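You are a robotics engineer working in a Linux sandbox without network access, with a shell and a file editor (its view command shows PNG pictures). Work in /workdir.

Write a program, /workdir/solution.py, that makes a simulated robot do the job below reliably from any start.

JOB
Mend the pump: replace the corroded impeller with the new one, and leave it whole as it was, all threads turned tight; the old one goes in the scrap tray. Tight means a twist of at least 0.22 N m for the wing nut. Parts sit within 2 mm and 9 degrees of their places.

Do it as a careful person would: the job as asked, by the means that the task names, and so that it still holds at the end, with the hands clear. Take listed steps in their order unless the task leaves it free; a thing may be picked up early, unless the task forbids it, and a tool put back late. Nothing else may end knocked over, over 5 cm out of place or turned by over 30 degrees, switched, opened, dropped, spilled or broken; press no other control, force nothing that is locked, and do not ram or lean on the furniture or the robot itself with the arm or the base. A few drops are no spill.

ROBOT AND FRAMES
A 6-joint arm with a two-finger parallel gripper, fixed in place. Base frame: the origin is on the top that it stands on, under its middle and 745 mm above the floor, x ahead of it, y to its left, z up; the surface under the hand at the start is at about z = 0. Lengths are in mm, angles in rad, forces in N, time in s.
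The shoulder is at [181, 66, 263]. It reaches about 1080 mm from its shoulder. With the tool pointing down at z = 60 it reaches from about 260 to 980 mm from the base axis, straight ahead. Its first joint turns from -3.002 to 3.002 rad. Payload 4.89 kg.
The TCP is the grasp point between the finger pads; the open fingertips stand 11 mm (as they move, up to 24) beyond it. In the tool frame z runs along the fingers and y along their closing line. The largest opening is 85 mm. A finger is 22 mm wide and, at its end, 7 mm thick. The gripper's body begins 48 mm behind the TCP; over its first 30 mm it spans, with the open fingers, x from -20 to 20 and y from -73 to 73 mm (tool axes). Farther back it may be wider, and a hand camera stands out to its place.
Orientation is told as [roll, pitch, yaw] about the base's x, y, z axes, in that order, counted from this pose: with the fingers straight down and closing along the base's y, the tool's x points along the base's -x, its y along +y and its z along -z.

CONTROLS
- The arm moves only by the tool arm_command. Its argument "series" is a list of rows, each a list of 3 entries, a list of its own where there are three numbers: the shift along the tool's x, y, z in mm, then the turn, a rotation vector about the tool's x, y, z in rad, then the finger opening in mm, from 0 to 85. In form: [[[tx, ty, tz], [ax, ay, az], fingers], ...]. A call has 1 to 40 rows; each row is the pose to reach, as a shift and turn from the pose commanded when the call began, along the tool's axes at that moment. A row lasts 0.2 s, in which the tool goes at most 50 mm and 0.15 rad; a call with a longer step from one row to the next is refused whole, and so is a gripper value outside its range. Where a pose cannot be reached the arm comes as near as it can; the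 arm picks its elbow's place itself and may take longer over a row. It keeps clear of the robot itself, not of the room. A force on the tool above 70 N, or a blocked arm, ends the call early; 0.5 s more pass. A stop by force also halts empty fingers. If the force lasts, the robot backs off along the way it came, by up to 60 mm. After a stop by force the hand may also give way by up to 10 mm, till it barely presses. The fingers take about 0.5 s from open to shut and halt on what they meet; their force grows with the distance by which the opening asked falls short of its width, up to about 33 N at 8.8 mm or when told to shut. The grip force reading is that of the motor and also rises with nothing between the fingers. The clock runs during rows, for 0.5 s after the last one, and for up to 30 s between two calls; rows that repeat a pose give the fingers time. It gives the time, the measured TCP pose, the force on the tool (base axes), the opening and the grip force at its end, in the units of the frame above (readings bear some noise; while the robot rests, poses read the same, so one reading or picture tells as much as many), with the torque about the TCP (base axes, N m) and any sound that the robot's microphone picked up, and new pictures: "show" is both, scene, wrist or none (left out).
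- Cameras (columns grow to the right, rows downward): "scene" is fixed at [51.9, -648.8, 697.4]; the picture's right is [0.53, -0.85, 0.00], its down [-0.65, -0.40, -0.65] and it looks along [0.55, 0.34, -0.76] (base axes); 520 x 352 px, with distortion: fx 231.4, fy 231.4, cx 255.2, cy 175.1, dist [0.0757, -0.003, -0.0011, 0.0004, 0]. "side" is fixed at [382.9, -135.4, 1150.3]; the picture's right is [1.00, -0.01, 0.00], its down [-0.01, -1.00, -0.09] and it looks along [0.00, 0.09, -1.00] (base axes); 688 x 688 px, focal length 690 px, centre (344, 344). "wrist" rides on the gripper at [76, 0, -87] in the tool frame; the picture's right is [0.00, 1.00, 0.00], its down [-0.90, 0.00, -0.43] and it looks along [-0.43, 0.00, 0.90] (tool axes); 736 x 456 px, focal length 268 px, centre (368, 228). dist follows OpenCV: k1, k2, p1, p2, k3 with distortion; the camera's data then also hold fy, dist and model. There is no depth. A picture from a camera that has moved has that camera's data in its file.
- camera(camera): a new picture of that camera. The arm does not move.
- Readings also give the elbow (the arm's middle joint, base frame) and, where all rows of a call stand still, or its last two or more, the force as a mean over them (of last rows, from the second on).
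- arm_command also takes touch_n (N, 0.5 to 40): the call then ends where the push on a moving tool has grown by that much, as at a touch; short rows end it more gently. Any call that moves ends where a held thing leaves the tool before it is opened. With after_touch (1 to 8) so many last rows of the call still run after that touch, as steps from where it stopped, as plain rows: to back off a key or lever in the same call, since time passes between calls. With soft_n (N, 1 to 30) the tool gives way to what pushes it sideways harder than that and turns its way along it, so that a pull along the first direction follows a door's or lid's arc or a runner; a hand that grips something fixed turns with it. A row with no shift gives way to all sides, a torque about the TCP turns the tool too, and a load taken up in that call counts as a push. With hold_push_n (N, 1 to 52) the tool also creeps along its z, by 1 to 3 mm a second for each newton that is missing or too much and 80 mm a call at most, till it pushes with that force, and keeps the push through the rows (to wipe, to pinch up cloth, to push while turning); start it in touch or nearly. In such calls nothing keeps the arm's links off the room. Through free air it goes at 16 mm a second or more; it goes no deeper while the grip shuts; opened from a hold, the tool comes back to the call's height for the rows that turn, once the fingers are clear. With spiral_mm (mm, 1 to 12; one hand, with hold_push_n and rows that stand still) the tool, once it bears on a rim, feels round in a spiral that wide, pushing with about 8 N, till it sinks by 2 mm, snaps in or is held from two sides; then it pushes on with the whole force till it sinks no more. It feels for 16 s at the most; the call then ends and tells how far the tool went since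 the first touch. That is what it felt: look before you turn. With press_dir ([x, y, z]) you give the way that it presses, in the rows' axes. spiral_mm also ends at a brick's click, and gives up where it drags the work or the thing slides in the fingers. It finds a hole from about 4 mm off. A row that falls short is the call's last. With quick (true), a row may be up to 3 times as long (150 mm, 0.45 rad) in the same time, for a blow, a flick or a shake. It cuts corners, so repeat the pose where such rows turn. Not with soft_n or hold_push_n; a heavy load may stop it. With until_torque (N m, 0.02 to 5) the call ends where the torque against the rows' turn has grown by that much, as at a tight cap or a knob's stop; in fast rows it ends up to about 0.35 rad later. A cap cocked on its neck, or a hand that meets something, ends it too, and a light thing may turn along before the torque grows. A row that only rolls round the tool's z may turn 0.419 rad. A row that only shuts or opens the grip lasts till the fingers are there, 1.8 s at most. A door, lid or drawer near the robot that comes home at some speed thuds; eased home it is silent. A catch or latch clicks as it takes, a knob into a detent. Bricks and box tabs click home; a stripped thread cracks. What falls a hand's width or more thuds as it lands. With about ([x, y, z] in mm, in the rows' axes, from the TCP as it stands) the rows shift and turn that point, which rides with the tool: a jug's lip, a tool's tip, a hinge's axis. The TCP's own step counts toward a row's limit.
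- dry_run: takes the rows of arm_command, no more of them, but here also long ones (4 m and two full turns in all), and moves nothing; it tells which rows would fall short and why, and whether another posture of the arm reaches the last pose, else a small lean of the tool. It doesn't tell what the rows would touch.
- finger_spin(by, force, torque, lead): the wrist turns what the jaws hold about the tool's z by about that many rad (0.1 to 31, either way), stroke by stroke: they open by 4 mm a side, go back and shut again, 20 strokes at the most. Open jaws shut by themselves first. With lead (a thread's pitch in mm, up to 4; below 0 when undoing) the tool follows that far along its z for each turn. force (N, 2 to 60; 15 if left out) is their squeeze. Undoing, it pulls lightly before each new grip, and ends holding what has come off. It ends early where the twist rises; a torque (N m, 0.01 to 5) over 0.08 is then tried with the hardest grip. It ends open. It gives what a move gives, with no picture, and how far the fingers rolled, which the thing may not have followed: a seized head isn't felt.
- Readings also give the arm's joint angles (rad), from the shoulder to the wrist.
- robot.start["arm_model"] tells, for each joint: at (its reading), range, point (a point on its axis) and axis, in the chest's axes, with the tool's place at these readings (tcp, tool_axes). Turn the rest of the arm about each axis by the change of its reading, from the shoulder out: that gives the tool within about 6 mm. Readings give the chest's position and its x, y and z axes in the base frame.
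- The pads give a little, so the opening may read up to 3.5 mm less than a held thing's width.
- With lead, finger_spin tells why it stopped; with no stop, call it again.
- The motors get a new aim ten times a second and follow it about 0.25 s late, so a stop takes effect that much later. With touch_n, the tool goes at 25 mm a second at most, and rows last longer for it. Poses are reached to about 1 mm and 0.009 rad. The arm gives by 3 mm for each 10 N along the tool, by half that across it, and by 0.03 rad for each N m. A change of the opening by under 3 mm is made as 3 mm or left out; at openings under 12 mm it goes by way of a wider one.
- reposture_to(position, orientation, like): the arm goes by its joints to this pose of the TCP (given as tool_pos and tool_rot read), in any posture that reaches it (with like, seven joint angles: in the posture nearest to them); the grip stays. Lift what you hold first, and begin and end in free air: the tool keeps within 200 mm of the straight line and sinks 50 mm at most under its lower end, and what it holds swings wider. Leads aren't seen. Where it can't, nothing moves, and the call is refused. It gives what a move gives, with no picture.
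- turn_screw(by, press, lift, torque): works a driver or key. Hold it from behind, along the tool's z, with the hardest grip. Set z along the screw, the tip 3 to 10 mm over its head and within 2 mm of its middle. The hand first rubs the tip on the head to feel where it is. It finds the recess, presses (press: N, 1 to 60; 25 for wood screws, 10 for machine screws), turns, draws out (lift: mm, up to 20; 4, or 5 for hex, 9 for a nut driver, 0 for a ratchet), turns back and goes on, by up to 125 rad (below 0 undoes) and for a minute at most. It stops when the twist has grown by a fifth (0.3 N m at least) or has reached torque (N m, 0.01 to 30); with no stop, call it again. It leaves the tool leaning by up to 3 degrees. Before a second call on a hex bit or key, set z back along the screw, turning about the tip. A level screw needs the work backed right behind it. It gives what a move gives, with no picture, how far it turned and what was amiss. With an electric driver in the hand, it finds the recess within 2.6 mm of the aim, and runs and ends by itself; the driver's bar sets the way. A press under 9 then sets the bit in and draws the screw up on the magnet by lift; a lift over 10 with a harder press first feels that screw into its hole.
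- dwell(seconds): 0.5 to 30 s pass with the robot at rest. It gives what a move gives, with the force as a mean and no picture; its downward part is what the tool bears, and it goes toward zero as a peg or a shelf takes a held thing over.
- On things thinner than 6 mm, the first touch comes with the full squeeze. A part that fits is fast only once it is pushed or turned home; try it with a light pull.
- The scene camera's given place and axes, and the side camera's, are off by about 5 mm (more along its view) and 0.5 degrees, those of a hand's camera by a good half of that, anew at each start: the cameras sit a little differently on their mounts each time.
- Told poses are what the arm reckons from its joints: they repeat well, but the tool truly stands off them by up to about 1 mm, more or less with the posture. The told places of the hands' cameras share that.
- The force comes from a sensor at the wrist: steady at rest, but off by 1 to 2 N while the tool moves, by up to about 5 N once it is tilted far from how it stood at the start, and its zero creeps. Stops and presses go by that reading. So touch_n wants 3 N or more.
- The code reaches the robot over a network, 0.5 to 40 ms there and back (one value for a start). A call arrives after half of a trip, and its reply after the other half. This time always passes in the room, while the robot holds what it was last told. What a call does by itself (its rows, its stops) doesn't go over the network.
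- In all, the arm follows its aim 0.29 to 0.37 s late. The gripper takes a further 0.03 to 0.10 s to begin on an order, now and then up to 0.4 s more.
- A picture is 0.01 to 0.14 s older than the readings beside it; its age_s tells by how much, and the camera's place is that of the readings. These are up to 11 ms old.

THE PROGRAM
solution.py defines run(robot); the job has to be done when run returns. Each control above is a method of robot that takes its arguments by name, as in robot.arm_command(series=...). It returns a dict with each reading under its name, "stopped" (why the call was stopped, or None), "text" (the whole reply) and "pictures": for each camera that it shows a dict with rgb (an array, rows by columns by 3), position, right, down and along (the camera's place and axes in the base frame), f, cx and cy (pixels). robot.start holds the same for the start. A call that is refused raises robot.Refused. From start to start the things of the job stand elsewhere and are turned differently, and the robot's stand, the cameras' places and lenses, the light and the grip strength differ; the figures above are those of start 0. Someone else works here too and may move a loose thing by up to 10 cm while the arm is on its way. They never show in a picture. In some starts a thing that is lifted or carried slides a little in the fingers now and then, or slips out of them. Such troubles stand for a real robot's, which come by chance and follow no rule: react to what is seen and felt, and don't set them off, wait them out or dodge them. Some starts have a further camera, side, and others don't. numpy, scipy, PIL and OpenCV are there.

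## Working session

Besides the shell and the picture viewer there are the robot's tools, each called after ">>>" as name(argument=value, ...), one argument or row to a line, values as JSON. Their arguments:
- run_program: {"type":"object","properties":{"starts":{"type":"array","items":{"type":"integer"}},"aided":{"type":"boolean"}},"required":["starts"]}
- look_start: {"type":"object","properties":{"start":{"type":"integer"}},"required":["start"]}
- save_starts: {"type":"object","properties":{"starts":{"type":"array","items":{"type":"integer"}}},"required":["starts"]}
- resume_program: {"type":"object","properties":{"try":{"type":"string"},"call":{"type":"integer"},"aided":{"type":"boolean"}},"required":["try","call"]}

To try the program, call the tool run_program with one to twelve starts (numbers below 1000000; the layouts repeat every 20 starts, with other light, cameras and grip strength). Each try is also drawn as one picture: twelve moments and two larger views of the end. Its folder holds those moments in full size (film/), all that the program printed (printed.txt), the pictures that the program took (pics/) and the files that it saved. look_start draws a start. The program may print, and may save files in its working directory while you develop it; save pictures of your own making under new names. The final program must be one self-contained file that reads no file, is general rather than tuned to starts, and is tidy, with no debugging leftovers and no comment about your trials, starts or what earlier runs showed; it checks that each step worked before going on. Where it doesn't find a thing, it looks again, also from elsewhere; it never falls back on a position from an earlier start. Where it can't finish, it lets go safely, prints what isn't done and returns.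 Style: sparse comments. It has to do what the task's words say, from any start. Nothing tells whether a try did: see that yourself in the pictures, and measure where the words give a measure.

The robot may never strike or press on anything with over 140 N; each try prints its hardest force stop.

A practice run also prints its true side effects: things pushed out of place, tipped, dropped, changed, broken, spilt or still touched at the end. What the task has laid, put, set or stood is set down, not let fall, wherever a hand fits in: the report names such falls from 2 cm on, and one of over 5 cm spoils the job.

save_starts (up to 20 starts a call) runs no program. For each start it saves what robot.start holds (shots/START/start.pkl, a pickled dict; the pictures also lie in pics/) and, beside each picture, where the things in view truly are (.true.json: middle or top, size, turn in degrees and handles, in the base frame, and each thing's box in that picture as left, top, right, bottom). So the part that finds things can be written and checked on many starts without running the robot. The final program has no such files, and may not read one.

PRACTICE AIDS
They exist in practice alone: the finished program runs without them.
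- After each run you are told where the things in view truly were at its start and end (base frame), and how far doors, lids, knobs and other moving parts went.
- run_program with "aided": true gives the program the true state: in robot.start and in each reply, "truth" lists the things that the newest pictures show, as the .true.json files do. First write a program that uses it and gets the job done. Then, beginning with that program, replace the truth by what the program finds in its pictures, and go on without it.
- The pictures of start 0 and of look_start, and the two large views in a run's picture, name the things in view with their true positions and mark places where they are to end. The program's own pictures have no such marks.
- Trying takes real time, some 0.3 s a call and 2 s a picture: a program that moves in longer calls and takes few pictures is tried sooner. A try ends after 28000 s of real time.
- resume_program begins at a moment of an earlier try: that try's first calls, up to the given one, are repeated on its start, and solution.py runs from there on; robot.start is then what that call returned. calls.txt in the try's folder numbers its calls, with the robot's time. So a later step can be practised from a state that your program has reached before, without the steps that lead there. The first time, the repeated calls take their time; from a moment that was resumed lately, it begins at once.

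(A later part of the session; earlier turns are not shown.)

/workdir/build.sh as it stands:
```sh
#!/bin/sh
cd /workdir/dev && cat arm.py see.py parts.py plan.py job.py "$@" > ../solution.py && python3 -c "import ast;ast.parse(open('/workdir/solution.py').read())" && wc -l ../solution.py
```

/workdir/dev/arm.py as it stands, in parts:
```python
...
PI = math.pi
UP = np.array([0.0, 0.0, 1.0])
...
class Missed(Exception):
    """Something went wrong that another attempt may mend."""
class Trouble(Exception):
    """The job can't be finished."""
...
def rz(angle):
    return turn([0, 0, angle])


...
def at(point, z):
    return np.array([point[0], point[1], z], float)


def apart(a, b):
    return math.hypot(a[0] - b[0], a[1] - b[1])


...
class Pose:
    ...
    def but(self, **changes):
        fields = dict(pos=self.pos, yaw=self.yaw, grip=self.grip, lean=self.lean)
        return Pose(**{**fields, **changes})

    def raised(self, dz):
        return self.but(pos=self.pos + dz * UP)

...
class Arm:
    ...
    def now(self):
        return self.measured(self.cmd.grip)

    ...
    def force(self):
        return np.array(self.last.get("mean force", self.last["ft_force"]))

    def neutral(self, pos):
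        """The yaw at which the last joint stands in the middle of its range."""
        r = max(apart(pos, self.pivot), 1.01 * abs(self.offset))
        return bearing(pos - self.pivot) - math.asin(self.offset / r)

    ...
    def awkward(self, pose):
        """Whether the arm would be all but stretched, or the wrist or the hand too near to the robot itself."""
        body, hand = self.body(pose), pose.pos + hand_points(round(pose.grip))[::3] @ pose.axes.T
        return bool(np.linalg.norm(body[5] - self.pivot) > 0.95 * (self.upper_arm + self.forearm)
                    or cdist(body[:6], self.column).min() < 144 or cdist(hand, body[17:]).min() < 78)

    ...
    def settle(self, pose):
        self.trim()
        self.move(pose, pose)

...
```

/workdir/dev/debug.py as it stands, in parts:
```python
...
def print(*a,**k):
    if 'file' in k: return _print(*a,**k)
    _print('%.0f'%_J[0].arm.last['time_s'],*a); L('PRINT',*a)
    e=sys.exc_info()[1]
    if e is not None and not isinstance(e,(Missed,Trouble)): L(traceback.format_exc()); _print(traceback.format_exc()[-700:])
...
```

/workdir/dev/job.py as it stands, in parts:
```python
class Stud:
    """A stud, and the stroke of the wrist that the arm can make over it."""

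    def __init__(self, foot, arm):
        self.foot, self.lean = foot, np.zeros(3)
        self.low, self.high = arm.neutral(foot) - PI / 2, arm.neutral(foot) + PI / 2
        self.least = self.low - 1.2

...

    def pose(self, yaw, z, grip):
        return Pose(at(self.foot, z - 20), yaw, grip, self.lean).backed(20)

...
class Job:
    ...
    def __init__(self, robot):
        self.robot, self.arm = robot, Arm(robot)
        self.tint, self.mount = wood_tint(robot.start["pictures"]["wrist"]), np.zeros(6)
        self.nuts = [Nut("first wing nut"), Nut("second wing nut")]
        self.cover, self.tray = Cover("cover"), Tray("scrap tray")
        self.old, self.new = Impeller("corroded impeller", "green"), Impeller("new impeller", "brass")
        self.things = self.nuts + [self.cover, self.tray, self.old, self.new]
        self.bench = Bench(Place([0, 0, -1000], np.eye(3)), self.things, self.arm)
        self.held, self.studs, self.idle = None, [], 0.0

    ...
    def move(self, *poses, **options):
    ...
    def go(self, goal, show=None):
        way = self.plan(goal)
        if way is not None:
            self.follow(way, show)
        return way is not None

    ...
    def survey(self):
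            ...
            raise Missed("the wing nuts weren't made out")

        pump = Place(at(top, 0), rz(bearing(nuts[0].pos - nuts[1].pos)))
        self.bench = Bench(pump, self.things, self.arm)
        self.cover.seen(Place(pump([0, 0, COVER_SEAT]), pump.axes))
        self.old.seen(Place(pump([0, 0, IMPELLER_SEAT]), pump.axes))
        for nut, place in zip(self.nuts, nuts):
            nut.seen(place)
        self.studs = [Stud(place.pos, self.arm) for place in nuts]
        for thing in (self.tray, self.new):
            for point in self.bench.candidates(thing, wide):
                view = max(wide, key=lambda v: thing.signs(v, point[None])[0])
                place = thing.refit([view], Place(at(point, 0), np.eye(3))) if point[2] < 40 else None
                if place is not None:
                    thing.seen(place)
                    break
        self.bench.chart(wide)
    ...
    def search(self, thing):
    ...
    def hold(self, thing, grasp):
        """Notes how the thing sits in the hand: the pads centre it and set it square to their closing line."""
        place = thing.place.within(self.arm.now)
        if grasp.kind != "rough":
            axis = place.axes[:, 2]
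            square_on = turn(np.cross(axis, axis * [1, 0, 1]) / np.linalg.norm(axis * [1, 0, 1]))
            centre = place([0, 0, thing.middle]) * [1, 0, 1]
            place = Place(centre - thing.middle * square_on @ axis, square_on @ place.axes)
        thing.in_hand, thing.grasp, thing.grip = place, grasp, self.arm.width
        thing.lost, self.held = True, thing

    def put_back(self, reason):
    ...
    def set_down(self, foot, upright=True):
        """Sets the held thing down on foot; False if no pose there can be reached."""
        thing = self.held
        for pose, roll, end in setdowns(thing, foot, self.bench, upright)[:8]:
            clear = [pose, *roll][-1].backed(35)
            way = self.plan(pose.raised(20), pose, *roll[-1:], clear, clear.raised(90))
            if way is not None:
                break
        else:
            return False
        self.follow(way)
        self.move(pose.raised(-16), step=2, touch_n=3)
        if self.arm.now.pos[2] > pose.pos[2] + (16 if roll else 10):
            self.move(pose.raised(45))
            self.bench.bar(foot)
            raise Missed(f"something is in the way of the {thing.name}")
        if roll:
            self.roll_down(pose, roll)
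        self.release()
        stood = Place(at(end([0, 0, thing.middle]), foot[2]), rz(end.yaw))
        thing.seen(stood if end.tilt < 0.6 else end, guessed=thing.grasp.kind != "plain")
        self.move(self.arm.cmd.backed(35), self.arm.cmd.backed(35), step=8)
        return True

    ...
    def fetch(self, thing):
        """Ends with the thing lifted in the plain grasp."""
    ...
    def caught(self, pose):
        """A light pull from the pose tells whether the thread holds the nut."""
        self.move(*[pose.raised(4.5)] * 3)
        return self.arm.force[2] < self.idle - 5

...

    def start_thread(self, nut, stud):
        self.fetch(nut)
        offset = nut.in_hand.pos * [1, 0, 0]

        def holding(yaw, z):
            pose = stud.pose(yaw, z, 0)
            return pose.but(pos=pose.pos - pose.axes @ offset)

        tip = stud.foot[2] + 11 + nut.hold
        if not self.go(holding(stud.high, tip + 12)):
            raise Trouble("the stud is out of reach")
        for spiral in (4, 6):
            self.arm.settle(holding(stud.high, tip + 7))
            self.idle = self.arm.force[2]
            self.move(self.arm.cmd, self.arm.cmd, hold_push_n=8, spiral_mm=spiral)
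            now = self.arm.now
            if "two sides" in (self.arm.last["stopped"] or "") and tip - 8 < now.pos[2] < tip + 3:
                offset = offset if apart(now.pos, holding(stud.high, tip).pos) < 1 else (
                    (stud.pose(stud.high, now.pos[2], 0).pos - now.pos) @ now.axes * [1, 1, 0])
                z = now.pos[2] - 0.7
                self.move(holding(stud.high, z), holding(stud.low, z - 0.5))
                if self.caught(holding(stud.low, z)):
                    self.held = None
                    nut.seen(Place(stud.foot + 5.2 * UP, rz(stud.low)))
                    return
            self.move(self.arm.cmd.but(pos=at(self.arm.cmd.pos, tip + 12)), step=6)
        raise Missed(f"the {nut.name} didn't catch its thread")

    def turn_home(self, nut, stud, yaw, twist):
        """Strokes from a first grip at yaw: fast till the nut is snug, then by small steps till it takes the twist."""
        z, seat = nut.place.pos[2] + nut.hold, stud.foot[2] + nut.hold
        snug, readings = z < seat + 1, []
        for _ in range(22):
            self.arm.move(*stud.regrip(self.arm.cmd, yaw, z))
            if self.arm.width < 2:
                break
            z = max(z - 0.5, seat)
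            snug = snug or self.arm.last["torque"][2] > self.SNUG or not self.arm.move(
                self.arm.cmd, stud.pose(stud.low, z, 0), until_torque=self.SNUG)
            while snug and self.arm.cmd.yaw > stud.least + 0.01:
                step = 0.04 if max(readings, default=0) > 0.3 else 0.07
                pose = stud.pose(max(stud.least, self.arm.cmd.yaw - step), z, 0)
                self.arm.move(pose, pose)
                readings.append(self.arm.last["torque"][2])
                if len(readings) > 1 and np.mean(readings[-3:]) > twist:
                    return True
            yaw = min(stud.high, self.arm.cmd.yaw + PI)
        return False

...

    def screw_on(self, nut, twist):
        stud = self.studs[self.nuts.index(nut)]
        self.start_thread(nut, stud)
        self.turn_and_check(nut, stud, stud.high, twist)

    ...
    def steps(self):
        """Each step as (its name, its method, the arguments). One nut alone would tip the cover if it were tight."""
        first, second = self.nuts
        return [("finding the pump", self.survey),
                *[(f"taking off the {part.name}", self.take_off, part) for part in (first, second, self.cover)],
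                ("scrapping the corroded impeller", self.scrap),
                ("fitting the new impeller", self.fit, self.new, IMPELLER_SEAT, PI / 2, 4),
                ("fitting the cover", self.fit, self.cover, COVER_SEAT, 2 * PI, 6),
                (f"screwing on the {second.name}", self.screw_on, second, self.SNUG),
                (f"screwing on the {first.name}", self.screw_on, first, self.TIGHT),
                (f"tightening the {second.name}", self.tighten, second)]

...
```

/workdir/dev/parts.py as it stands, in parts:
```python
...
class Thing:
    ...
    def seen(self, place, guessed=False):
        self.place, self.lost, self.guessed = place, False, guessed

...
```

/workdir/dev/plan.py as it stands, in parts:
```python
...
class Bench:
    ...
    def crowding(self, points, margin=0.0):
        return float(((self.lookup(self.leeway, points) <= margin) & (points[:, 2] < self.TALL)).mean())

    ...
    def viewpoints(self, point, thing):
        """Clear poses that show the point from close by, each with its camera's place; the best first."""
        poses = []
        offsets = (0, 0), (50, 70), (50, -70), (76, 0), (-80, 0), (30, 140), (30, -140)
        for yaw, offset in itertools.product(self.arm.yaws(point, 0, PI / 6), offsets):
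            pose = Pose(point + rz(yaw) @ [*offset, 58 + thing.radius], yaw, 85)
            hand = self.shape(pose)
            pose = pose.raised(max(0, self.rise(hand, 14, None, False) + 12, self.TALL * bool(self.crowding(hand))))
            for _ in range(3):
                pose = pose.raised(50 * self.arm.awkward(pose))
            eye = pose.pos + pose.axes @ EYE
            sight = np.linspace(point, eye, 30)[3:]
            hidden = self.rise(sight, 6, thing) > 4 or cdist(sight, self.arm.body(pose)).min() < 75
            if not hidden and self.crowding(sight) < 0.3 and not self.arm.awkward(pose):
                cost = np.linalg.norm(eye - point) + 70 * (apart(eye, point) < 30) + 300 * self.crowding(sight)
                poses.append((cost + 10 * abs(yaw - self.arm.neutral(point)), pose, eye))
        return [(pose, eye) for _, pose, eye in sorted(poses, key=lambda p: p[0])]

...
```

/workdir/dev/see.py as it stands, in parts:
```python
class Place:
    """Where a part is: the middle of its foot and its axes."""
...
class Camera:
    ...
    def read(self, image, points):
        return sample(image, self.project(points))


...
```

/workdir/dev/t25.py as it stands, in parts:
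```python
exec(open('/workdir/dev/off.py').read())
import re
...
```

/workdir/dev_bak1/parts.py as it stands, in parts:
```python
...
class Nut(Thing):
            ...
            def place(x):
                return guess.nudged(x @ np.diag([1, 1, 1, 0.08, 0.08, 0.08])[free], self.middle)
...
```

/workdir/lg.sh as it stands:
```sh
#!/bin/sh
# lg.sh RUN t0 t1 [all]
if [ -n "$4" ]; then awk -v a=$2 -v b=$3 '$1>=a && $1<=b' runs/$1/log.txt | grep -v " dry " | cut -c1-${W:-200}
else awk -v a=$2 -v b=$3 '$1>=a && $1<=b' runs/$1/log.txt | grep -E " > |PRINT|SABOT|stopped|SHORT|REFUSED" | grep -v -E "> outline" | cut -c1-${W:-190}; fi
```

```bash
cd /workdir && python3 - <<'E'
import sys; sys.path.insert(0,'/workdir/dev'); from ed import ed
ed('plan.py',"if not hidden and self.crowding(sight) < 0.3 and not self.arm.awkward(pose):","if not hidden and not self.arm.awkward(pose):")
ed('job.py',
"""        if self.arm.now.pos[2] > pose.pos[2] + (16 if roll else 10):
            self.move(pose.raised(45))
""","""        # A touch that comes just as early as the last time shows that the thing has slid in the fingers.
        before, self.early = self.early, self.arm.now.pos[2] - pose.pos[2]
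        if self.early > (16 if roll else 10) and abs(self.early - before) > 3:
            self.move(pose.raised(45))
""",
"self.held, self.studs, self.idle = None, [], 0.0","self.held, self.studs, self.idle, self.early = None, [], 0.0, 0.0",
"        thing.lost, self.held = True, thing\n","        thing.lost, self.held, self.early = True, thing, 0.0\n")
E
grep -h "in hand" runs/04[0-6]*/log.txt | grep gauge | awk '{print $5,$6}' | sort | uniq -c | head -3
python3 - <<'E'
import glob,re,numpy as np
for nm in ('cover','new impeller'):
    z=[]
    for f in glob.glob('/workdir/runs/04[0-36]_*/log.txt'):
        for l in open(f):
            m=re.search(r'gauge %s in hand \[(.*)\]'%nm,l)
            if m: z.append(float(m.group(1).split()[2]))
    print(nm,np.sort(z).round(1)[-14:],len(z))
z=[]
for f in glob.glob('/workdir/runs/04[0-36]_*/log.txt'):
    for l in open(f):
        if 'in the way' in l or 'shifted in' in l: print(f[-25:],l[:100])
E
```

```text
     59 cover in
     58 new impeller
cover [55.  55.1 55.2 55.3 55.8 56.8 57.3 57.6 58.5 58.8 59.5 59.6 59.7 60.2] 59
new impeller [35.7 35.7 35.8 35.9 35.9 36.1 36.1 36.2 36.3 36.5 36.7 37.1 38.4 42.6] 58
```

```bash
cd /workdir && ./build.sh debug.py && cat sm.py | head -30
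```

```text
2088 ../solution.py
import sys,glob,re
for R in sorted(glob.glob('runs/%s_*'%sys.argv[1])):
    out=[];cur=None
    for l in open(R+'/log.txt'):
        t=l.split()[0] if l.strip() else ''
        if 'SABOTAGE' in l: cur=['%s %s z%s:'%(R[-7:],t,re.search(r'(-?\d+)\.\]',l).group(1))]; out.append(cur)
        if cur is None: continue
        m=re.search(r'> examine .*?(None|\] y\S+ t(\d+)).*?(TRUE .* t(\S+))? \S+s$',l)
        if m:
            s='ex%s/%s'%(m.group(2) or 'X',m.group(4))
            if cur[-1]!=s or 'X' in s: cur.append(s)
        m=re.search(r'> grasp .*?([A-Z]+) .*?w (\d+)',l)
        if m: cur.append(m.group(1)[0]+m.group(2))
        if 'Trying again' in l: cur.append('!'+' '.join(l.split()[-3:]))
        if 'RECOVERED' in l: cur.append('OK'+l.split()[-1]); cur=None
        elif 'FAIL' in l: cur.append('FAIL'); cur=None
        if 'passed its limit' in l or 'was blocked (' in l: (cur or []).append('HIT@'+t)
    for c in out:
        s=' '.join(c)
        if len(sys.argv)>2 or not re.fullmatch(r'.*: (ex\d+/\S+ )([FLR]\d+ )?P\d+ OK\d+',s): print(s[:260])
    print(R[-7:],len(out),'drops')
```

>>> run_program(
  starts=[129,130,131,132,133,134,135,136,137,138,139,140],
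  aided=true,
)

```text
start 129: the program ran to its end; ended at 847 s after 286 calls; force stops 0; side effects: none; picture: runs/049_start129/film.png
truly, at the start (base frame, mm): new impeller middle [481.0, -398.0, 13.0], turned 55.0 degrees; pump cover middle [316.0, -320.0, 176.0], turned -45.0 degrees; wing nut middle [279.0, -262.0, 171.0], turned -45.0 degrees; wing nut middle [375.0, -358.0, 171.0], turned -45.0 degrees; corroded impeller middle [327.0, -310.0, 165.0], turned -45.0 degrees; scrap tray inside top [629.0, -467.0, 4.0], turned -45.0 degrees
truly, at the end (base frame, mm): new impeller middle [327.0, -310.0, 165.0], turned 134.0 degrees; pump cover middle [316.0, -321.0, 176.0], turned -45.0 degrees; wing nut middle [279.0, -262.0, 171.0], turned -34.0 degrees; wing nut middle [375.0, -358.0, 171.0], turned -9.0 degrees; corroded impeller middle [629.0, -470.0, 17.0], turned -61.0 degrees; scrap tray inside top [629.0, -467.0, 4.0], turned -45.0 degrees
331 Trying again: the corroded impeller slipped out
456 Trying again: the new impeller wasn't where it had been seen
492 Trying again: the cover wasn't where it had been seen
839 The pump is mended.

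start 130: the program ran to its end; ended at 698 s after 228 calls; force stops 0; side effects: none; picture: runs/049_start130/film.png
truly, at the start (base frame, mm): new impeller middle [408.0, -413.0, 13.0], turned -56.0 degrees; pump cover middle [281.0, -285.0, 176.0], turned -45.0 degrees; wing nut middle [243.0, -226.0, 171.0], turned -45.0 degrees; wing nut middle [339.0, -322.0, 171.0], turned -45.0 degrees; corroded impeller middle [291.0, -274.0, 165.0], turned -45.0 degrees; scrap tray inside top [566.0, -359.0, 4.0], turned 90.0 degrees
truly, at the end (base frame, mm): new impeller middle [291.0, -274.0, 165.0], turned 44.0 degrees; pump cover middle [281.0, -285.0, 176.0], turned -45.0 degrees; wing nut middle [243.0, -226.0, 171.0], turned -42.0 degrees; wing nut middle [339.0, -322.0, 171.0], turned -10.0 degrees; corroded impeller middle [566.0, -359.0, 17.0], turned -51.0 degrees; scrap tray inside top [566.0, -359.0, 4.0], turned 90.0 degrees; pump leaflet middle [315.0, 127.0, 133.0], turned -27.0 degrees
690 The pump is mended.

start 131: the program ran to its end; ended at 733 s after 243 calls; force stops 0; side effects: none; picture: runs/049_start131/film.png
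truly, at the start (base frame, mm): new impeller middle [639.0, -296.0, 13.0], turned -65.0 degrees; pump cover middle [422.0, -285.0, 176.0], turned -45.0 degrees; wing nut middle [385.0, -226.0, 171.0], turned -45.0 degrees; wing nut middle [481.0, -323.0, 171.0], turned -45.0 degrees; corroded impeller middle [433.0, -274.0, 165.0], turned -45.0 degrees; scrap tray inside top [735.0, -431.0, 4.0], turned -45.0 degrees
truly, at the end (base frame, mm): new impeller middle [433.0, -275.0, 165.0], turned -44.0 degrees; pump cover middle [423.0, -285.0, 176.0], turned -45.0 degrees; wing nut middle [385.0, -226.0, 171.0], turned -16.0 degrees; wing nut middle [481.0, -323.0, 171.0], turned 0.0 degrees; corroded impeller middle [735.0, -431.0, 17.0], turned -42.0 degrees; scrap tray inside top [735.0, -431.0, 4.0], turned -45.0 degrees
385 Trying again: the cover wasn't where it had been seen
725 The pump is mended.

start 132: the program ran to its end; ended at 746 s after 306 calls; force stops 0; side effects: none; picture: runs/049_start132/film.png
truly, at the start (base frame, mm): new impeller middle [450.0, -135.0, 13.0], turned -66.0 degrees; pump cover middle [281.0, -144.0, 176.0], turned -45.0 degrees; wing nut middle [243.0, -85.0, 171.0], turned -45.0 degrees; wing nut middle [339.0, -181.0, 171.0], turned -45.0 degrees; corroded impeller middle [291.0, -133.0, 165.0], turned -45.0 degrees; scrap tray inside top [542.0, -285.0, 4.0], turned 168.0 degrees; scrap tray middle [542.0, -285.0, 14.0], turned 168.0 degrees
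truly, at the end (base frame, mm): new impeller middle [291.0, -133.0, 165.0], turned -43.0 degrees; pump cover middle [281.0, -143.0, 176.0], turned -45.0 degrees; wing nut middle [243.0, -85.0, 171.0], turned 25.0 degrees; wing nut middle [339.0, -181.0, 171.0], turned -6.0 degrees; corroded impeller middle [543.0, -285.0, 17.0], turned -44.0 degrees; scrap tray inside top [542.0, -285.0, 4.0], turned 168.0 degrees
392 Trying again: the cover wasn't where it had been seen
737 The pump is mended.

start 133: the program ran to its end; ended at 751 s after 251 calls; force stops 0; side effects: none; picture: runs/049_start133/film.png
truly, at the start (base frame, mm): new impeller middle [190.0, -701.0, 13.0], turned -157.0 degrees; pump cover middle [197.0, -500.0, 176.0], turned -90.0 degrees; wing nut middle [212.0, -432.0, 171.0], turned -90.0 degrees; wing nut middle [212.0, -568.0, 171.0], turned -90.0 degrees; corroded impeller middle [212.0, -500.0, 165.0], turned -90.0 degrees; scrap tray inside top [351.0, -610.0, 4.0], turned -95.0 degrees; scrap tray middle [351.0, -610.0, 14.0], turned -95.0 degrees
truly, at the end (base frame, mm): new impeller middle [212.0, -500.0, 165.0], turned 180.0 degrees; pump cover middle [197.0, -500.0, 176.0], turned -90.0 degrees; wing nut middle [212.0, -432.0, 171.0], turned -53.0 degrees; wing nut middle [212.0, -568.0, 171.0], turned -28.0 degrees; corroded impeller middle [349.0, -611.0, 17.0], turned -76.0 degrees; scrap tray inside top [351.0, -610.0, 4.0], turned -95.0 degrees; scrap tray middle [351.0, -610.0, 14.0], turned -95.0 degrees
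155 Trying again: the first wing nut slipped out
410 Trying again: the new impeller wasn't where it had been seen
743 The pump is mended.

start 134: the program ran to its end; ended at 698 s after 227 calls; force stops 0; side effects: none; picture: runs/049_start134/film.png
truly, at the start (base frame, mm): new impeller middle [447.0, -341.0, 13.0], turned -70.0 degrees; pump cover middle [316.0, -179.0, 176.0], turned -45.0 degrees; wing nut middle [279.0, -120.0, 171.0], turned -45.0 degrees; wing nut middle [375.0, -216.0, 171.0], turned -45.0 degrees; corroded impeller middle [327.0, -168.0, 165.0], turned -45.0 degrees; scrap tray inside top [629.0, -325.0, 4.0], turned -45.0 degrees
truly, at the end (base frame, mm): new impeller middle [327.0, -169.0, 165.0], turned -136.0 degrees; pump cover middle [316.0, -179.0, 176.0], turned -45.0 degrees; wing nut middle [279.0, -120.0, 171.0], turned -20.0 degrees; wing nut middle [375.0, -216.0, 171.0], turned -5.0 degrees; corroded impeller middle [629.0, -325.0, 17.0], turned -42.0 degrees; scrap tray inside top [629.0, -325.0, 4.0], turned -45.0 degrees; pump leaflet middle [236.0, 256.0, 133.0], turned -31.0 degrees
690 The pump is mended.

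start 135: the program ran to its end; ended at 756 s after 238 calls; force stops 0; side effects: none; picture: runs/049_start135/film.png
truly, at the start (base frame, mm): new impeller middle [126.0, -619.0, 13.0], turned -114.0 degrees; pump cover middle [197.0, -500.0, 176.0], turned -90.0 degrees; wing nut middle [212.0, -432.0, 171.0], turned -90.0 degrees; wing nut middle [212.0, -568.0, 171.0], turned -90.0 degrees; corroded impeller middle [212.0, -500.0, 165.0], turned -90.0 degrees; scrap tray inside top [274.0, -667.0, 4.0], turned 7.0 degrees
truly, at the end (base frame, mm): new impeller middle [212.0, -500.0, 165.0], turned 88.0 degrees; pump cover middle [198.0, -500.0, 176.0], turned -90.0 degrees; wing nut middle [212.0, -432.0, 171.0], turned -44.0 degrees; wing nut middle [212.0, -568.0, 171.0], turned -33.0 degrees; corroded impeller middle [274.0, -669.0, 17.0], turned -106.0 degrees; scrap tray inside top [274.0, -667.0, 4.0], turned 7.0 degrees; scrap tray middle [274.0, -667.0, 14.0], turned 7.0 degrees
395 Trying again: the cover wasn't where it had been seen
747 The pump is mended.

start 136: the program ran to its end; ended at 829 s after 273 calls; force stops 0; side effects: none; picture: runs/049_start136/film.png
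truly, at the start (base frame, mm): new impeller middle [166.0, -649.0, 13.0], turned -151.0 degrees; pump cover middle [147.0, -450.0, 176.0], turned -90.0 degrees; wing nut middle [162.0, -382.0, 171.0], turned -90.0 degrees; wing nut middle [162.0, -518.0, 171.0], turned -90.0 degrees; corroded impeller middle [162.0, -450.0, 165.0], turned -90.0 degrees; scrap tray inside top [265.0, -775.0, 4.0], turned -90.0 degrees
truly, at the end (base frame, mm): new impeller middle [162.0, -450.0, 165.0], turned -177.0 degrees; pump cover middle [147.0, -450.0, 176.0], turned -90.0 degrees; wing nut middle [162.0, -382.0, 171.0], turned -57.0 degrees; wing nut middle [162.0, -518.0, 171.0], turned -36.0 degrees; corroded impeller middle [266.0, -774.0, 17.0], turned -86.0 degrees; scrap tray inside top [265.0, -775.0, 4.0], turned -90.0 degrees
344 Trying again: the corroded impeller slipped out
431 Trying again: the new impeller slipped out
820 The pump is mended.

start 137: the program ran to its end; ended at 706 s after 224 calls; force stops 0; side effects: none; picture: runs/049_start137/film.png
truly, at the start (base frame, mm): new impeller middle [553.0, -243.0, 13.0], turned 91.0 degrees; pump cover middle [281.0, -285.0, 176.0], turned -45.0 degrees; wing nut middle [243.0, -226.0, 171.0], turned -45.0 degrees; wing nut middle [339.0, -322.0, 171.0], turned -45.0 degrees; corroded impeller middle [291.0, -274.0, 165.0], turned -45.0 degrees; scrap tray inside top [594.0, -431.0, 4.0], turned -45.0 degrees
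truly, at the end (base frame, mm): new impeller middle [292.0, -275.0, 165.0], turned 136.0 degrees; pump cover middle [281.0, -286.0, 176.0], turned -45.0 degrees; wing nut middle [243.0, -226.0, 171.0], turned -39.0 degrees; wing nut middle [339.0, -322.0, 171.0], turned -14.0 degrees; corroded impeller middle [594.0, -431.0, 17.0], turned -50.0 degrees; scrap tray inside top [594.0, -431.0, 4.0], turned -45.0 degrees; pump leaflet middle [237.0, 154.0, 133.0], turned -40.0 degrees
698 The pump is mended.

start 138: the program ran to its end; ended at 764 s after 243 calls; force stops 0; side effects: none; picture: runs/049_start138/film.png
truly, at the start (base frame, mm): new impeller middle [495.0, -326.0, 13.0], turned -173.0 degrees; pump cover middle [351.0, -214.0, 176.0], turned -45.0 degrees; wing nut middle [314.0, -156.0, 171.0], turned -45.0 degrees; wing nut middle [410.0, -252.0, 171.0], turned -45.0 degrees; corroded impeller middle [362.0, -204.0, 165.0], turned -45.0 degrees; scrap tray inside top [665.0, -361.0, 4.0], turned -45.0 degrees
truly, at the end (base frame, mm): new impeller middle [362.0, -204.0, 165.0], turned -132.0 degrees; pump cover middle [351.0, -215.0, 176.0], turned -45.0 degrees; wing nut middle [314.0, -156.0, 171.0], turned -21.0 degrees; wing nut middle [410.0, -252.0, 171.0], turned 0.0 degrees; corroded impeller middle [664.0, -360.0, 17.0], turned -41.0 degrees; scrap tray inside top [665.0, -361.0, 4.0], turned -45.0 degrees
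433 Trying again: the second wing nut wasn't where it had been seen
755 The pump is mended.

start 139: the program ran to its end; ended at 755 s after 254 calls; force stops 0; side effects: none; picture: runs/049_start139/film.png
truly, at the start (base frame, mm): new impeller middle [476.0, -365.0, 13.0], turned 24.0 degrees; pump cover middle [351.0, -214.0, 176.0], turned -45.0 degrees; wing nut middle [314.0, -156.0, 171.0], turned -45.0 degrees; wing nut middle [410.0, -252.0, 171.0], turned -45.0 degrees; corroded impeller middle [362.0, -204.0, 165.0], turned -45.0 degrees; scrap tray inside top [665.0, -361.0, 4.0], turned -45.0 degrees
truly, at the end (base frame, mm): new impeller middle [362.0, -204.0, 165.0], turned 45.0 degrees; pump cover middle [351.0, -215.0, 176.0], turned -45.0 degrees; wing nut middle [314.0, -156.0, 171.0], turned -22.0 degrees; wing nut middle [410.0, -252.0, 171.0], turned -3.0 degrees; corroded impeller middle [664.0, -362.0, 17.0], turned 2.0 degrees; scrap tray inside top [665.0, -361.0, 4.0], turned -45.0 degrees
324 Trying again: the corroded impeller wasn't where it had been seen
746 The pump is mended.

start 140: the program ran to its end; ended at 1094 s after 362 calls; force stops 0; side effects: none; picture: runs/049_start140/film.png
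truly, at the start (base frame, mm): new impeller middle [560.0, -93.0, 13.0], turned 31.0 degrees; pump cover middle [387.0, -179.0, 176.0], turned -45.0 degrees; wing nut middle [349.0, -120.0, 171.0], turned -45.0 degrees; wing nut middle [445.0, -216.0, 171.0], turned -45.0 degrees; corroded impeller middle [397.0, -168.0, 165.0], turned -45.0 degrees; scrap tray inside top [643.0, -202.0, 4.0], turned 142.0 degrees; pump leaflet middle [408.0, 284.0, 133.0], turned -52.0 degrees
truly, at the end (base frame, mm): new impeller middle [397.0, -168.0, 165.0], turned 44.0 degrees; pump cover middle [386.0, -179.0, 176.0], turned -45.0 degrees; wing nut middle [349.0, -120.0, 171.0], turned 177.0 degrees; wing nut middle [445.0, -216.0, 171.0], turned 7.0 degrees; corroded impeller middle [644.0, -203.0, 17.0], turned -32.0 degrees; scrap tray inside top [643.0, -202.0, 4.0], turned 142.0 degrees; scrap tray middle [643.0, -202.0, 14.0], turned 142.0 degrees
159 Trying again: the first wing nut slipped out
434 Trying again: the new impeller slipped out
491 Trying again: the new impeller slipped out
612 Trying again: the second wing nut slipped out
674 Trying again: the second wing nut slipped out
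1085 The pump is mended.
```

```bash
cd /workdir && cat > ang.py <<'E'
import sys,glob,re,math,numpy as np
for pat in sys.argv[1:]:
  for R in sorted(glob.glob('runs/%s_*'%pat)):
    L=open(R+'/log.txt').read().splitlines()
    st=[[float(x) for x in l.split('find_stroke')[1].split()[:3]] for l in L if '> find_stroke' in l]
    py=[float(re.search(r'y(-?[\d.]+)',l).group(1)) for l in L if '> pump' in l]
    out=[]
    for i,nm in enumerate(('first','second')):
        r=[l for l in L if '> refit %s wing nut'%nm in l and 'TRUE' in l]
        if not r or len(st)<2: continue
        y=float(re.search(r'TRUE .*? y(\S+)',r[-1]).group(1))
        d=(y-math.degrees(st[i][2])+90)%180-90
        out.append('%s hi %4.0f end %4.0f d %4.0f'%(nm[:3],math.degrees(st[i][2]),y,d))
    print(R[5:],py,' | '.join(out),'slip' if any('nut slipped' in l for l in L) else '')
E
python3 ang.py 046 049 043
```

```text
046_start107 [-45.0] fir hi   27 end  -10 d  -37 | sec hi   21 end  -32 d  -53 
046_start108 [-45.1] fir hi   19 end  -16 d  -35 | sec hi    4 end  -48 d  -52 
046_start109 [-45.2] fir hi   25 end  -10 d  -35 | sec hi   17 end  -33 d  -50 
046_start110 [-44.9] fir hi   23 end  -14 d  -37 | sec hi   11 end  -38 d  -49 
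046_start111 [-45.0] fir hi   38 end    2 d  -36 | sec hi   35 end  -15 d  -50 
046_start112 [-44.9] fir hi   33 end   -1 d  -34 | sec hi -105 end   23 d  -52 
046_start113 [-90.4] fir hi    2 end  -33 d  -35 | sec hi    2 end  -51 d  -53 
046_start114 [-45.4] fir hi   35 end   -5 d  -40 | sec hi   29 end  -23 d  -52 
046_start115 [-90.2] fir hi    2 end  -35 d  -37 | sec hi    2 end  -42 d  -44 
046_start116 [-89.8] fir hi   -3 end  -90 d  -87 | sec hi   -5 end  -90 d  -85 
046_start117 [-45.1] fir hi   22 end   -9 d  -31 | sec hi   11 end  -40 d  -51 
046_start118 [-44.9] fir hi   36 end    0 d  -36 | sec hi   32 end  -20 d  -52 
049_start129 [-45.0] fir hi   25 end   -9 d  -34 | sec hi   17 end  -34 d  -51 
049_start130 [-44.9] fir hi   22 end  -10 d  -32 | sec hi   11 end  -42 d  -53 
049_start131 [-45.0] fir hi   38 end    0 d  -38 | sec hi   36 end  -16 d  -52 
049_start132 [-45.1] fir hi   33 end   -6 d  -39 | sec hi -105 end   25 d  -50 
049_start133 [-89.9] fir hi    2 end  -28 d  -30 | sec hi    2 end  -53 d  -55 slip
049_start134 [-44.9] fir hi   35 end   -5 d  -40 | sec hi   29 end  -20 d  -49 
049_start135 [-90.0] fir hi    2 end  -33 d  -35 | sec hi    2 end  -44 d  -46 
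049_start136 [-89.9] fir hi   -3 end  -36 d  -33 | sec hi   -5 end  -57 d  -52 
049_start137 [-45.2] fir hi   22 end  -14 d  -36 | sec hi   11 end  -39 d  -50 
049_start138 [-45.1] fir hi   36 end    0 d  -36 | sec hi   32 end  -21 d  -53 
049_start139 [-44.9] fir hi   36 end   -3 d  -39 | sec hi   32 end  -22 d  -54 
049_start140 [-45.2] fir hi   43 end    7 d  -36 | sec hi   42 end  177 d  -45 slip
043_start100 [-45.1] fir hi   43 end   12 d  -31 | sec hi   42 end  -18 d  -60 
043_start101 [-45.1] fir hi   35 end   23 d  -12 | sec hi   29 end  -29 d  -58 
043_start102 [-45.2] fir hi   27 end   13 d  -14 | sec hi   21 end  -37 d  -58 slip
043_start103 [-45.4] fir hi   16 end    5 d  -11 | sec hi    3 end  -56 d  -59 
043_start104 [-44.9] fir hi   22 end   -6 d  -28 | sec hi   11 end  -47 d  -58 
043_start105 [-45.2] fir hi   33 end   18 d  -15 | sec hi   30 end  -32 d  -62 
043_start106 [-44.9] fir hi   27 end   -6 d  -33 | sec hi   16 end  -42 d  -58 
043_start95 [-90.1] fir hi    2 end   -8 d  -10 | sec hi    2 end  -61 d  -63 
043_start96 [-89.9] fir hi   -3 end  -18 d  -15 | sec hi   -5 end  -68 d  -63 
043_start97 [-45.0] fir hi   23 end    9 d  -14 | sec hi   11 end  -51 d  -62 
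043_start98 [-45.2] fir hi   36 end   27 d   -9 | sec hi   32 end  -30 d  -62 
043_start99 [-45.1] fir hi   36 end   25 d  -11 | sec hi   32 end  -26 d  -58 
```

```bash
cd /workdir && W=200 ./lg.sh 049_start138 440 580 all | cut -c1-190 | grep -v outline | head -60; ls start0 start0/pics; cat runs/049_start138/printed.txt
```

```text
 443.3 #135 sweeps/look_round 20  [508.1, -441.9, 329.8] [-0.0, 0.0, 0.84] w 85.2 F [-0.21, 0.26, -0.73] Tz 0.0    d033_look_round
 448.1 #135   > candidates second wing nut [[494.0, -403.0, 9.0]] 2.1s
 448.1 #137 _look_closely/look_closely 20  [458.2, -481.4, 83.9] [0.0, 0.0, -1.05] w 85.2 F [0.1, 0.2, 0.0] Tz 0.02    d034_look_closely
 455.5 #139 _look_closely/look_closely 9  [579.6, -411.2, 84.0] [-0.0, 0.0, -1.04] w 85.2 F [0.24, -0.33, -1.51] Tz 0.0    d035_look_closely
 458.1 #141 _look_closely/look_closely 17  [572.1, -438.9, 83.8] [0.0, 0.0, 0.52] w 85.2 F [0.04, 0.05, -1.22] Tz 0.0    d036_look_closely
 462.4 #141   > match [495.3, -402.3, 0.8] y119.5 t1 0.89 5.8s
 462.4 #141   > match [495.2, -402.1, 0.6] y119.6 t1 0.89 0.5s
 462.4 #141   > match [495.3, -402.2, 0.7] y119.3 t0 0.89 0.2s
 462.4 #141   > examine second wing nut [495.3, -402.2, 0.0] y119.3 t0 TRUE [495.0, -402.0, 11.0] y-61.0 t0 7.3s
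 462.4 #143 fetch/take 17  [495.4, -401.9, 100.4] [0.0, -0.0, -1.06] w 21.9 F [0.82, -0.11, -0.52] Tz -0.01    d037_take
 474.9 #143   > match [495.4, -402.2, 0.0] y119.5 t0 0.91 0.1s
 474.9 #143   > refit second wing nut [495.4, -402.2, 0.0] y119.5 t0 TRUE [495.0, -402.0, 11.0] y-61.0 t0 0.1s
 474.9 #144 fetch/take 10 {'touch_n': 5} [495.8, -402.2, 60.3] [0.0, -0.0, -1.06] w 21.9 F [0.0, 0.6, -0.8] Tz 0.02    d038_take
 477.8 #144   > match [495.4, -402.2, 0.0] y118.5 t0 0.91 0.0s
 477.8 #144   > refit second wing nut [495.4, -402.2, 0.0] y118.5 t0 TRUE [495.0, -402.0, 11.0] y-61.0 t0 0.0s
 477.8 #145 fetch/take 7 {'touch_n': 5} [495.7, -402.4, 35.9] [0.0, -0.0, -1.07] w 21.9 F [0.4, -0.1, -0.6] Tz 0.02    d039_take
 480.0 #145   > match [495.4, -401.9, 0.0] y119.9 t0 0.90 0.1s
 480.0 #145   > refit second wing nut [495.4, -401.9, 0.0] y119.9 t0 TRUE [495.0, -402.0, 11.0] y-61.0 t0 0.1s
 480.0 #145   > grasp second wing nut PLAIN  w 4 yaw -1.05 lean [0. 0. 0.]
 480.0 #146 take/close_on 2  [494.7, -402.3, 35.6] [0.0, -0.0, -1.05] w 21.9 F [1.2, -0.5, -0.5] Tz 0.01    
 481.3 #147 take/close_on 3  [494.7, -402.3, 35.5] [0.0, -0.0, -1.05] w 3.9 F [0.81, -0.47, -0.6] Tz 0.01    
 482.8 #147   > hold second wing nut in hand [ 0.1 -0.  35.5] 0.0s
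 482.8 #148 fetch/lift 3  [494.8, -402.2, 43.9] [0.0, -0.0, -1.05] w 3.9 F [-0.8, -0.5, -1.1] Tz 0.0    
 484.1 #150 screw_on/start_thread 25  [314.2, -155.3, 219.2] [0.0, 0.0, 0.55] w 3.9 F [-0.6, 0.4, 0.0] Tz 0.0    
 489.9 #151 screw_on/start_thread 2  [314.5, -155.5, 213.9] [-0.0, -0.0, 0.55] w 3.9 F [0.0, -0.8, -1.1] Tz 0.01    
 491.1 #152 screw_on/start_thread 2 {'hold_push_n': 8, 'spiral_mm': 4} [313.2, -155.9, 201.8] [-0.0, -0.01, 0.56] w 3.9 F [-1.69, -0.37, 5.67] Tz 0.01 stopped in row 2: it sank and bears aga
 497.6 #153 screw_on/start_thread 9  [314.5, -155.4, 201.1] [-0.0, 0.0, -2.59] w 3.9 F [-0.8, 0.8, 2.1] Tz 0.05    
 500.1 #154 start_thread/caught 3  [314.5, -155.4, 201.1] [-0.0, 0.0, -2.59] w 3.9 F [3.91, -2.33, -12.47] Tz 0.04    
 501.4 #155 turn_and_check/turn_home 20  [313.7, -155.8, 201.4] [-0.0, 0.0, 0.55] w 3.9 F [0.48, -0.04, -0.52] Tz 0.0    
 507.3 #156 turn_and_check/turn_home 9 {'until_torque': 0.15} [314.6, -155.3, 200.8] [0.0, 0.0, -2.58] w 3.9 F [0.7, 0.4, -0.8] Tz 0.04    
 509.8 #157 turn_and_check/turn_home 20  [314.0, -155.7, 200.9] [0.0, -0.0, 0.56] w 3.9 F [0.65, -0.58, -0.73] Tz 0.04    
 515.4 #158 turn_and_check/turn_home 9 {'until_torque': 0.15} [314.3, -155.6, 200.4] [-0.0, -0.0, -2.59] w 3.9 F [0.4, 0.1, -0.5] Tz 0.05    
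 517.9 #159 turn_and_check/turn_home 20  [314.4, -155.6, 200.7] [0.0, 0.0, 0.56] w 3.9 F [0.0, -0.13, -0.78] Tz 0.01    
 523.3 #160 turn_and_check/turn_home 9 {'until_torque': 0.15} [313.9, -155.8, 200.0] [0.0, 0.0, -2.58] w 3.9 F [0.2, 0.5, -0.9] Tz 0.05    
 525.9 #161 turn_and_check/turn_home 20  [313.9, -155.7, 199.6] [-0.0, 0.0, 0.55] w 3.9 F [-0.53, 0.61, -0.67] Tz 0.04    
 531.3 #162 turn_and_check/turn_home 9 {'until_torque': 0.15} [314.2, -155.7, 199.3] [0.0, 0.0, -2.59] w 3.9 F [0.2, -0.7, -1.0] Tz 0.03    
 533.9 #163 turn_and_check/turn_home 20  [314.3, -155.6, 199.3] [0.0, 0.0, 0.56] w 3.9 F [-0.04, 0.96, -0.53] Tz 0.04    
 539.4 #164 turn_and_check/turn_home 9 {'until_torque': 0.15} [313.8, -156.0, 198.8] [-0.0, 0.0, -2.59] w 3.9 F [-1.2, 0.4, -1.4] Tz 0.05    
 541.9 #165 turn_and_check/turn_home 20  [313.8, -155.9, 199.0] [0.0, 0.0, 0.56] w 3.9 F [0.42, 0.42, -1.15] Tz 0.02    
 547.4 #166 turn_and_check/turn_home 9 {'until_torque': 0.15} [314.2, -155.4, 198.5] [-0.0, 0.0, -2.59] w 3.9 F [0.6, 0.2, -0.3] Tz 0.04    
 549.9 #167 turn_and_check/turn_home 20  [314.2, -155.3, 198.3] [0.0, 0.0, 0.55] w 3.9 F [-0.18, -0.33, -1.4] Tz 0.03    
 555.3 #168 turn_and_check/turn_home 9 {'until_torque': 0.15} [314.0, -155.5, 197.6] [0.0, 0.0, -2.59] w 3.9 F [-1.5, 0.3, -1.2] Tz 0.05    
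 557.9 #169 turn_and_check/turn_home 20  [314.1, -155.5, 198.0] [0.0, 0.0, 0.56] w 3.9 F [-0.2, 0.38, -0.82] Tz 0.01    
 563.3 #170 turn_and_check/turn_home 9 {'until_torque': 0.15} [314.3, -155.4, 197.5] [-0.0, -0.0, -2.59] w 3.9 F [-0.4, 0.3, 2.2] Tz 0.04    
 565.9 #171 turn_and_check/turn_home 20  [314.3, -155.4, 197.2] [0.0, 0.0, 0.55] w 3.9 F [0.38, 0.13, -0.87] Tz -0.02    
 571.4 #172 turn_and_check/turn_home 9 {'until_torque': 0.15} [313.9, -155.7, 196.7] [-0.0, 0.0, -2.59] w 3.9 F [-0.6, 0.8, -1.5] Tz 0.03    
 573.9 #173 turn_and_check/turn_home 20  [314.0, -155.6, 196.5] [0.0, -0.0, 0.55] w 3.9 F [0.76, 0.66, -0.91] Tz 0.04    
 579.4 #174 turn_and_check/turn_home 9 {'until_torque': 0.15} [314.0, -155.6, 195.9] [-0.0, -0.0, -2.58] w 3.9 F [0.9, -0.9, -1.9] Tz 0.04    
start0:
pics

start0/pics:
000_scene.json
000_scene.png
000_side.json
000_side.png
000_wrist.json
000_wrist.png
433 Trying again: the second wing nut wasn't where it had been seen
755 The pump is mended.
```

```bash
cd /workdir && rm -rf dev_bak7 && cp -r dev dev_bak7 && python3 - <<'E'
import sys; sys.path.insert(0,'/workdir/dev'); from ed import ed
ed('job.py',
"""    def __init__(self, foot, arm):
        self.foot, self.lean = foot, np.zeros(3)
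        self.low, self.high = arm.neutral(foot) - PI / 2, arm.neutral(foot) + PI / 2
""","""    def __init__(self, seat, arm):
        self.foot, self.wings, self.lean = seat.pos, seat.yaw, np.zeros(3)
        self.low, self.high = arm.neutral(seat.pos) + np.array([-PI / 2, PI / 2])
""",
"""    def pose(self, yaw, z, grip):
""","""    def first_yaw(self, run):
        \"\"\"Where to start a nut that runs so far beyond whole turns, for its wings to end as they stood.\"\"\"
        yaw = self.high + 0.1 - (self.high + 0.1 - self.wings - run) % PI
        return yaw if self.low + 1.1 < yaw < self.high else self.high

    def pose(self, yaw, z, grip):
""",
"self.studs = [Stud(place.pos, self.arm) for place in nuts]","self.studs = [Stud(place, self.arm) for place in nuts]",
("    def start_thread(self, nut, stud):","    def turn_home("),
'''    def start_thread(self, nut, stud, first):
        self.fetch(nut)
        offset = nut.in_hand.pos * [1, 0, 0]

        def holding(yaw, z):
            pose = stud.pose(yaw, z, 0)
            return pose.but(pos=pose.pos - pose.axes @ offset)

        tip = stud.foot[2] + 11 + nut.hold
        if not self.go(holding(first, tip + 12)):
            raise Trouble("the stud is out of reach")
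        for spiral, yaw in ((4, first), (6, first), (6, stud.high)):
            self.arm.settle(holding(yaw, tip + 7))
            self.idle = self.arm.force[2]
            self.move(self.arm.cmd, self.arm.cmd, hold_push_n=8, spiral_mm=spiral)
            now = self.arm.now
            if "two sides" in (self.arm.last["stopped"] or "") and tip - 8 < now.pos[2] < tip + 3:
                offset = offset if apart(now.pos, holding(yaw, tip).pos) < 1 else (
                    (stud.pose(yaw, now.pos[2], 0).pos - now.pos) @ now.axes * [1, 1, 0])
                z = now.pos[2] - 0.7
                self.move(holding(yaw, z), holding(stud.low, z - 0.5))
                if self.caught(holding(stud.low, z)):
                    self.held = None
                    nut.seen(Place(stud.foot + 5.2 * UP, rz(stud.low)))
                    return
            self.move(self.arm.cmd.but(pos=at(self.arm.cmd.pos, tip + 12)), step=6)
        raise Missed(f"the {nut.name} didn't catch its thread")

''',
"""    def screw_on(self, nut, twist):
        stud = self.studs[self.nuts.index(nut)]
        self.start_thread(nut, stud)
""","""    def screw_on(self, nut, twist, run):
        stud = self.studs[self.nuts.index(nut)]
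        self.start_thread(nut, stud, stud.first_yaw(run))
""",
"self.screw_on, second, self.SNUG)","self.screw_on, second, self.SNUG, 0.87)",
"self.screw_on, first, self.TIGHT)","self.screw_on, first, self.TIGHT, 0.62)")
E
cat dev/twist.py; ./build.sh debug.py twist.py
```

```text
# ---- dev harness: measures what the nuts hold at the end
_wd=Job.withdraw
def _withdraw(s):
    for nut,stud in zip(s.nuts,s.studs):
        yaw=s.over_nut(nut,stud,stud.high); z=stud.foot[2]+nut.hold
        s.arm.move(*stud.regrip(s.arm.cmd,yaw,z)); out=[]
        for k in range(8):
            q=s.arm.cmd.but(yaw=s.arm.cmd.yaw-0.015); s.arm.move(q,q); out.append(s.arm.last['torque'][2])
        print(nut.name[:6],'grip',s.arm.last['finger_force'],'w',s.arm.width,out)
        s.arm.grip(20); s.arm.move(s.arm.cmd.raised(26))
    _wd(s)
Job.withdraw=_withdraw
2107 ../solution.py
```

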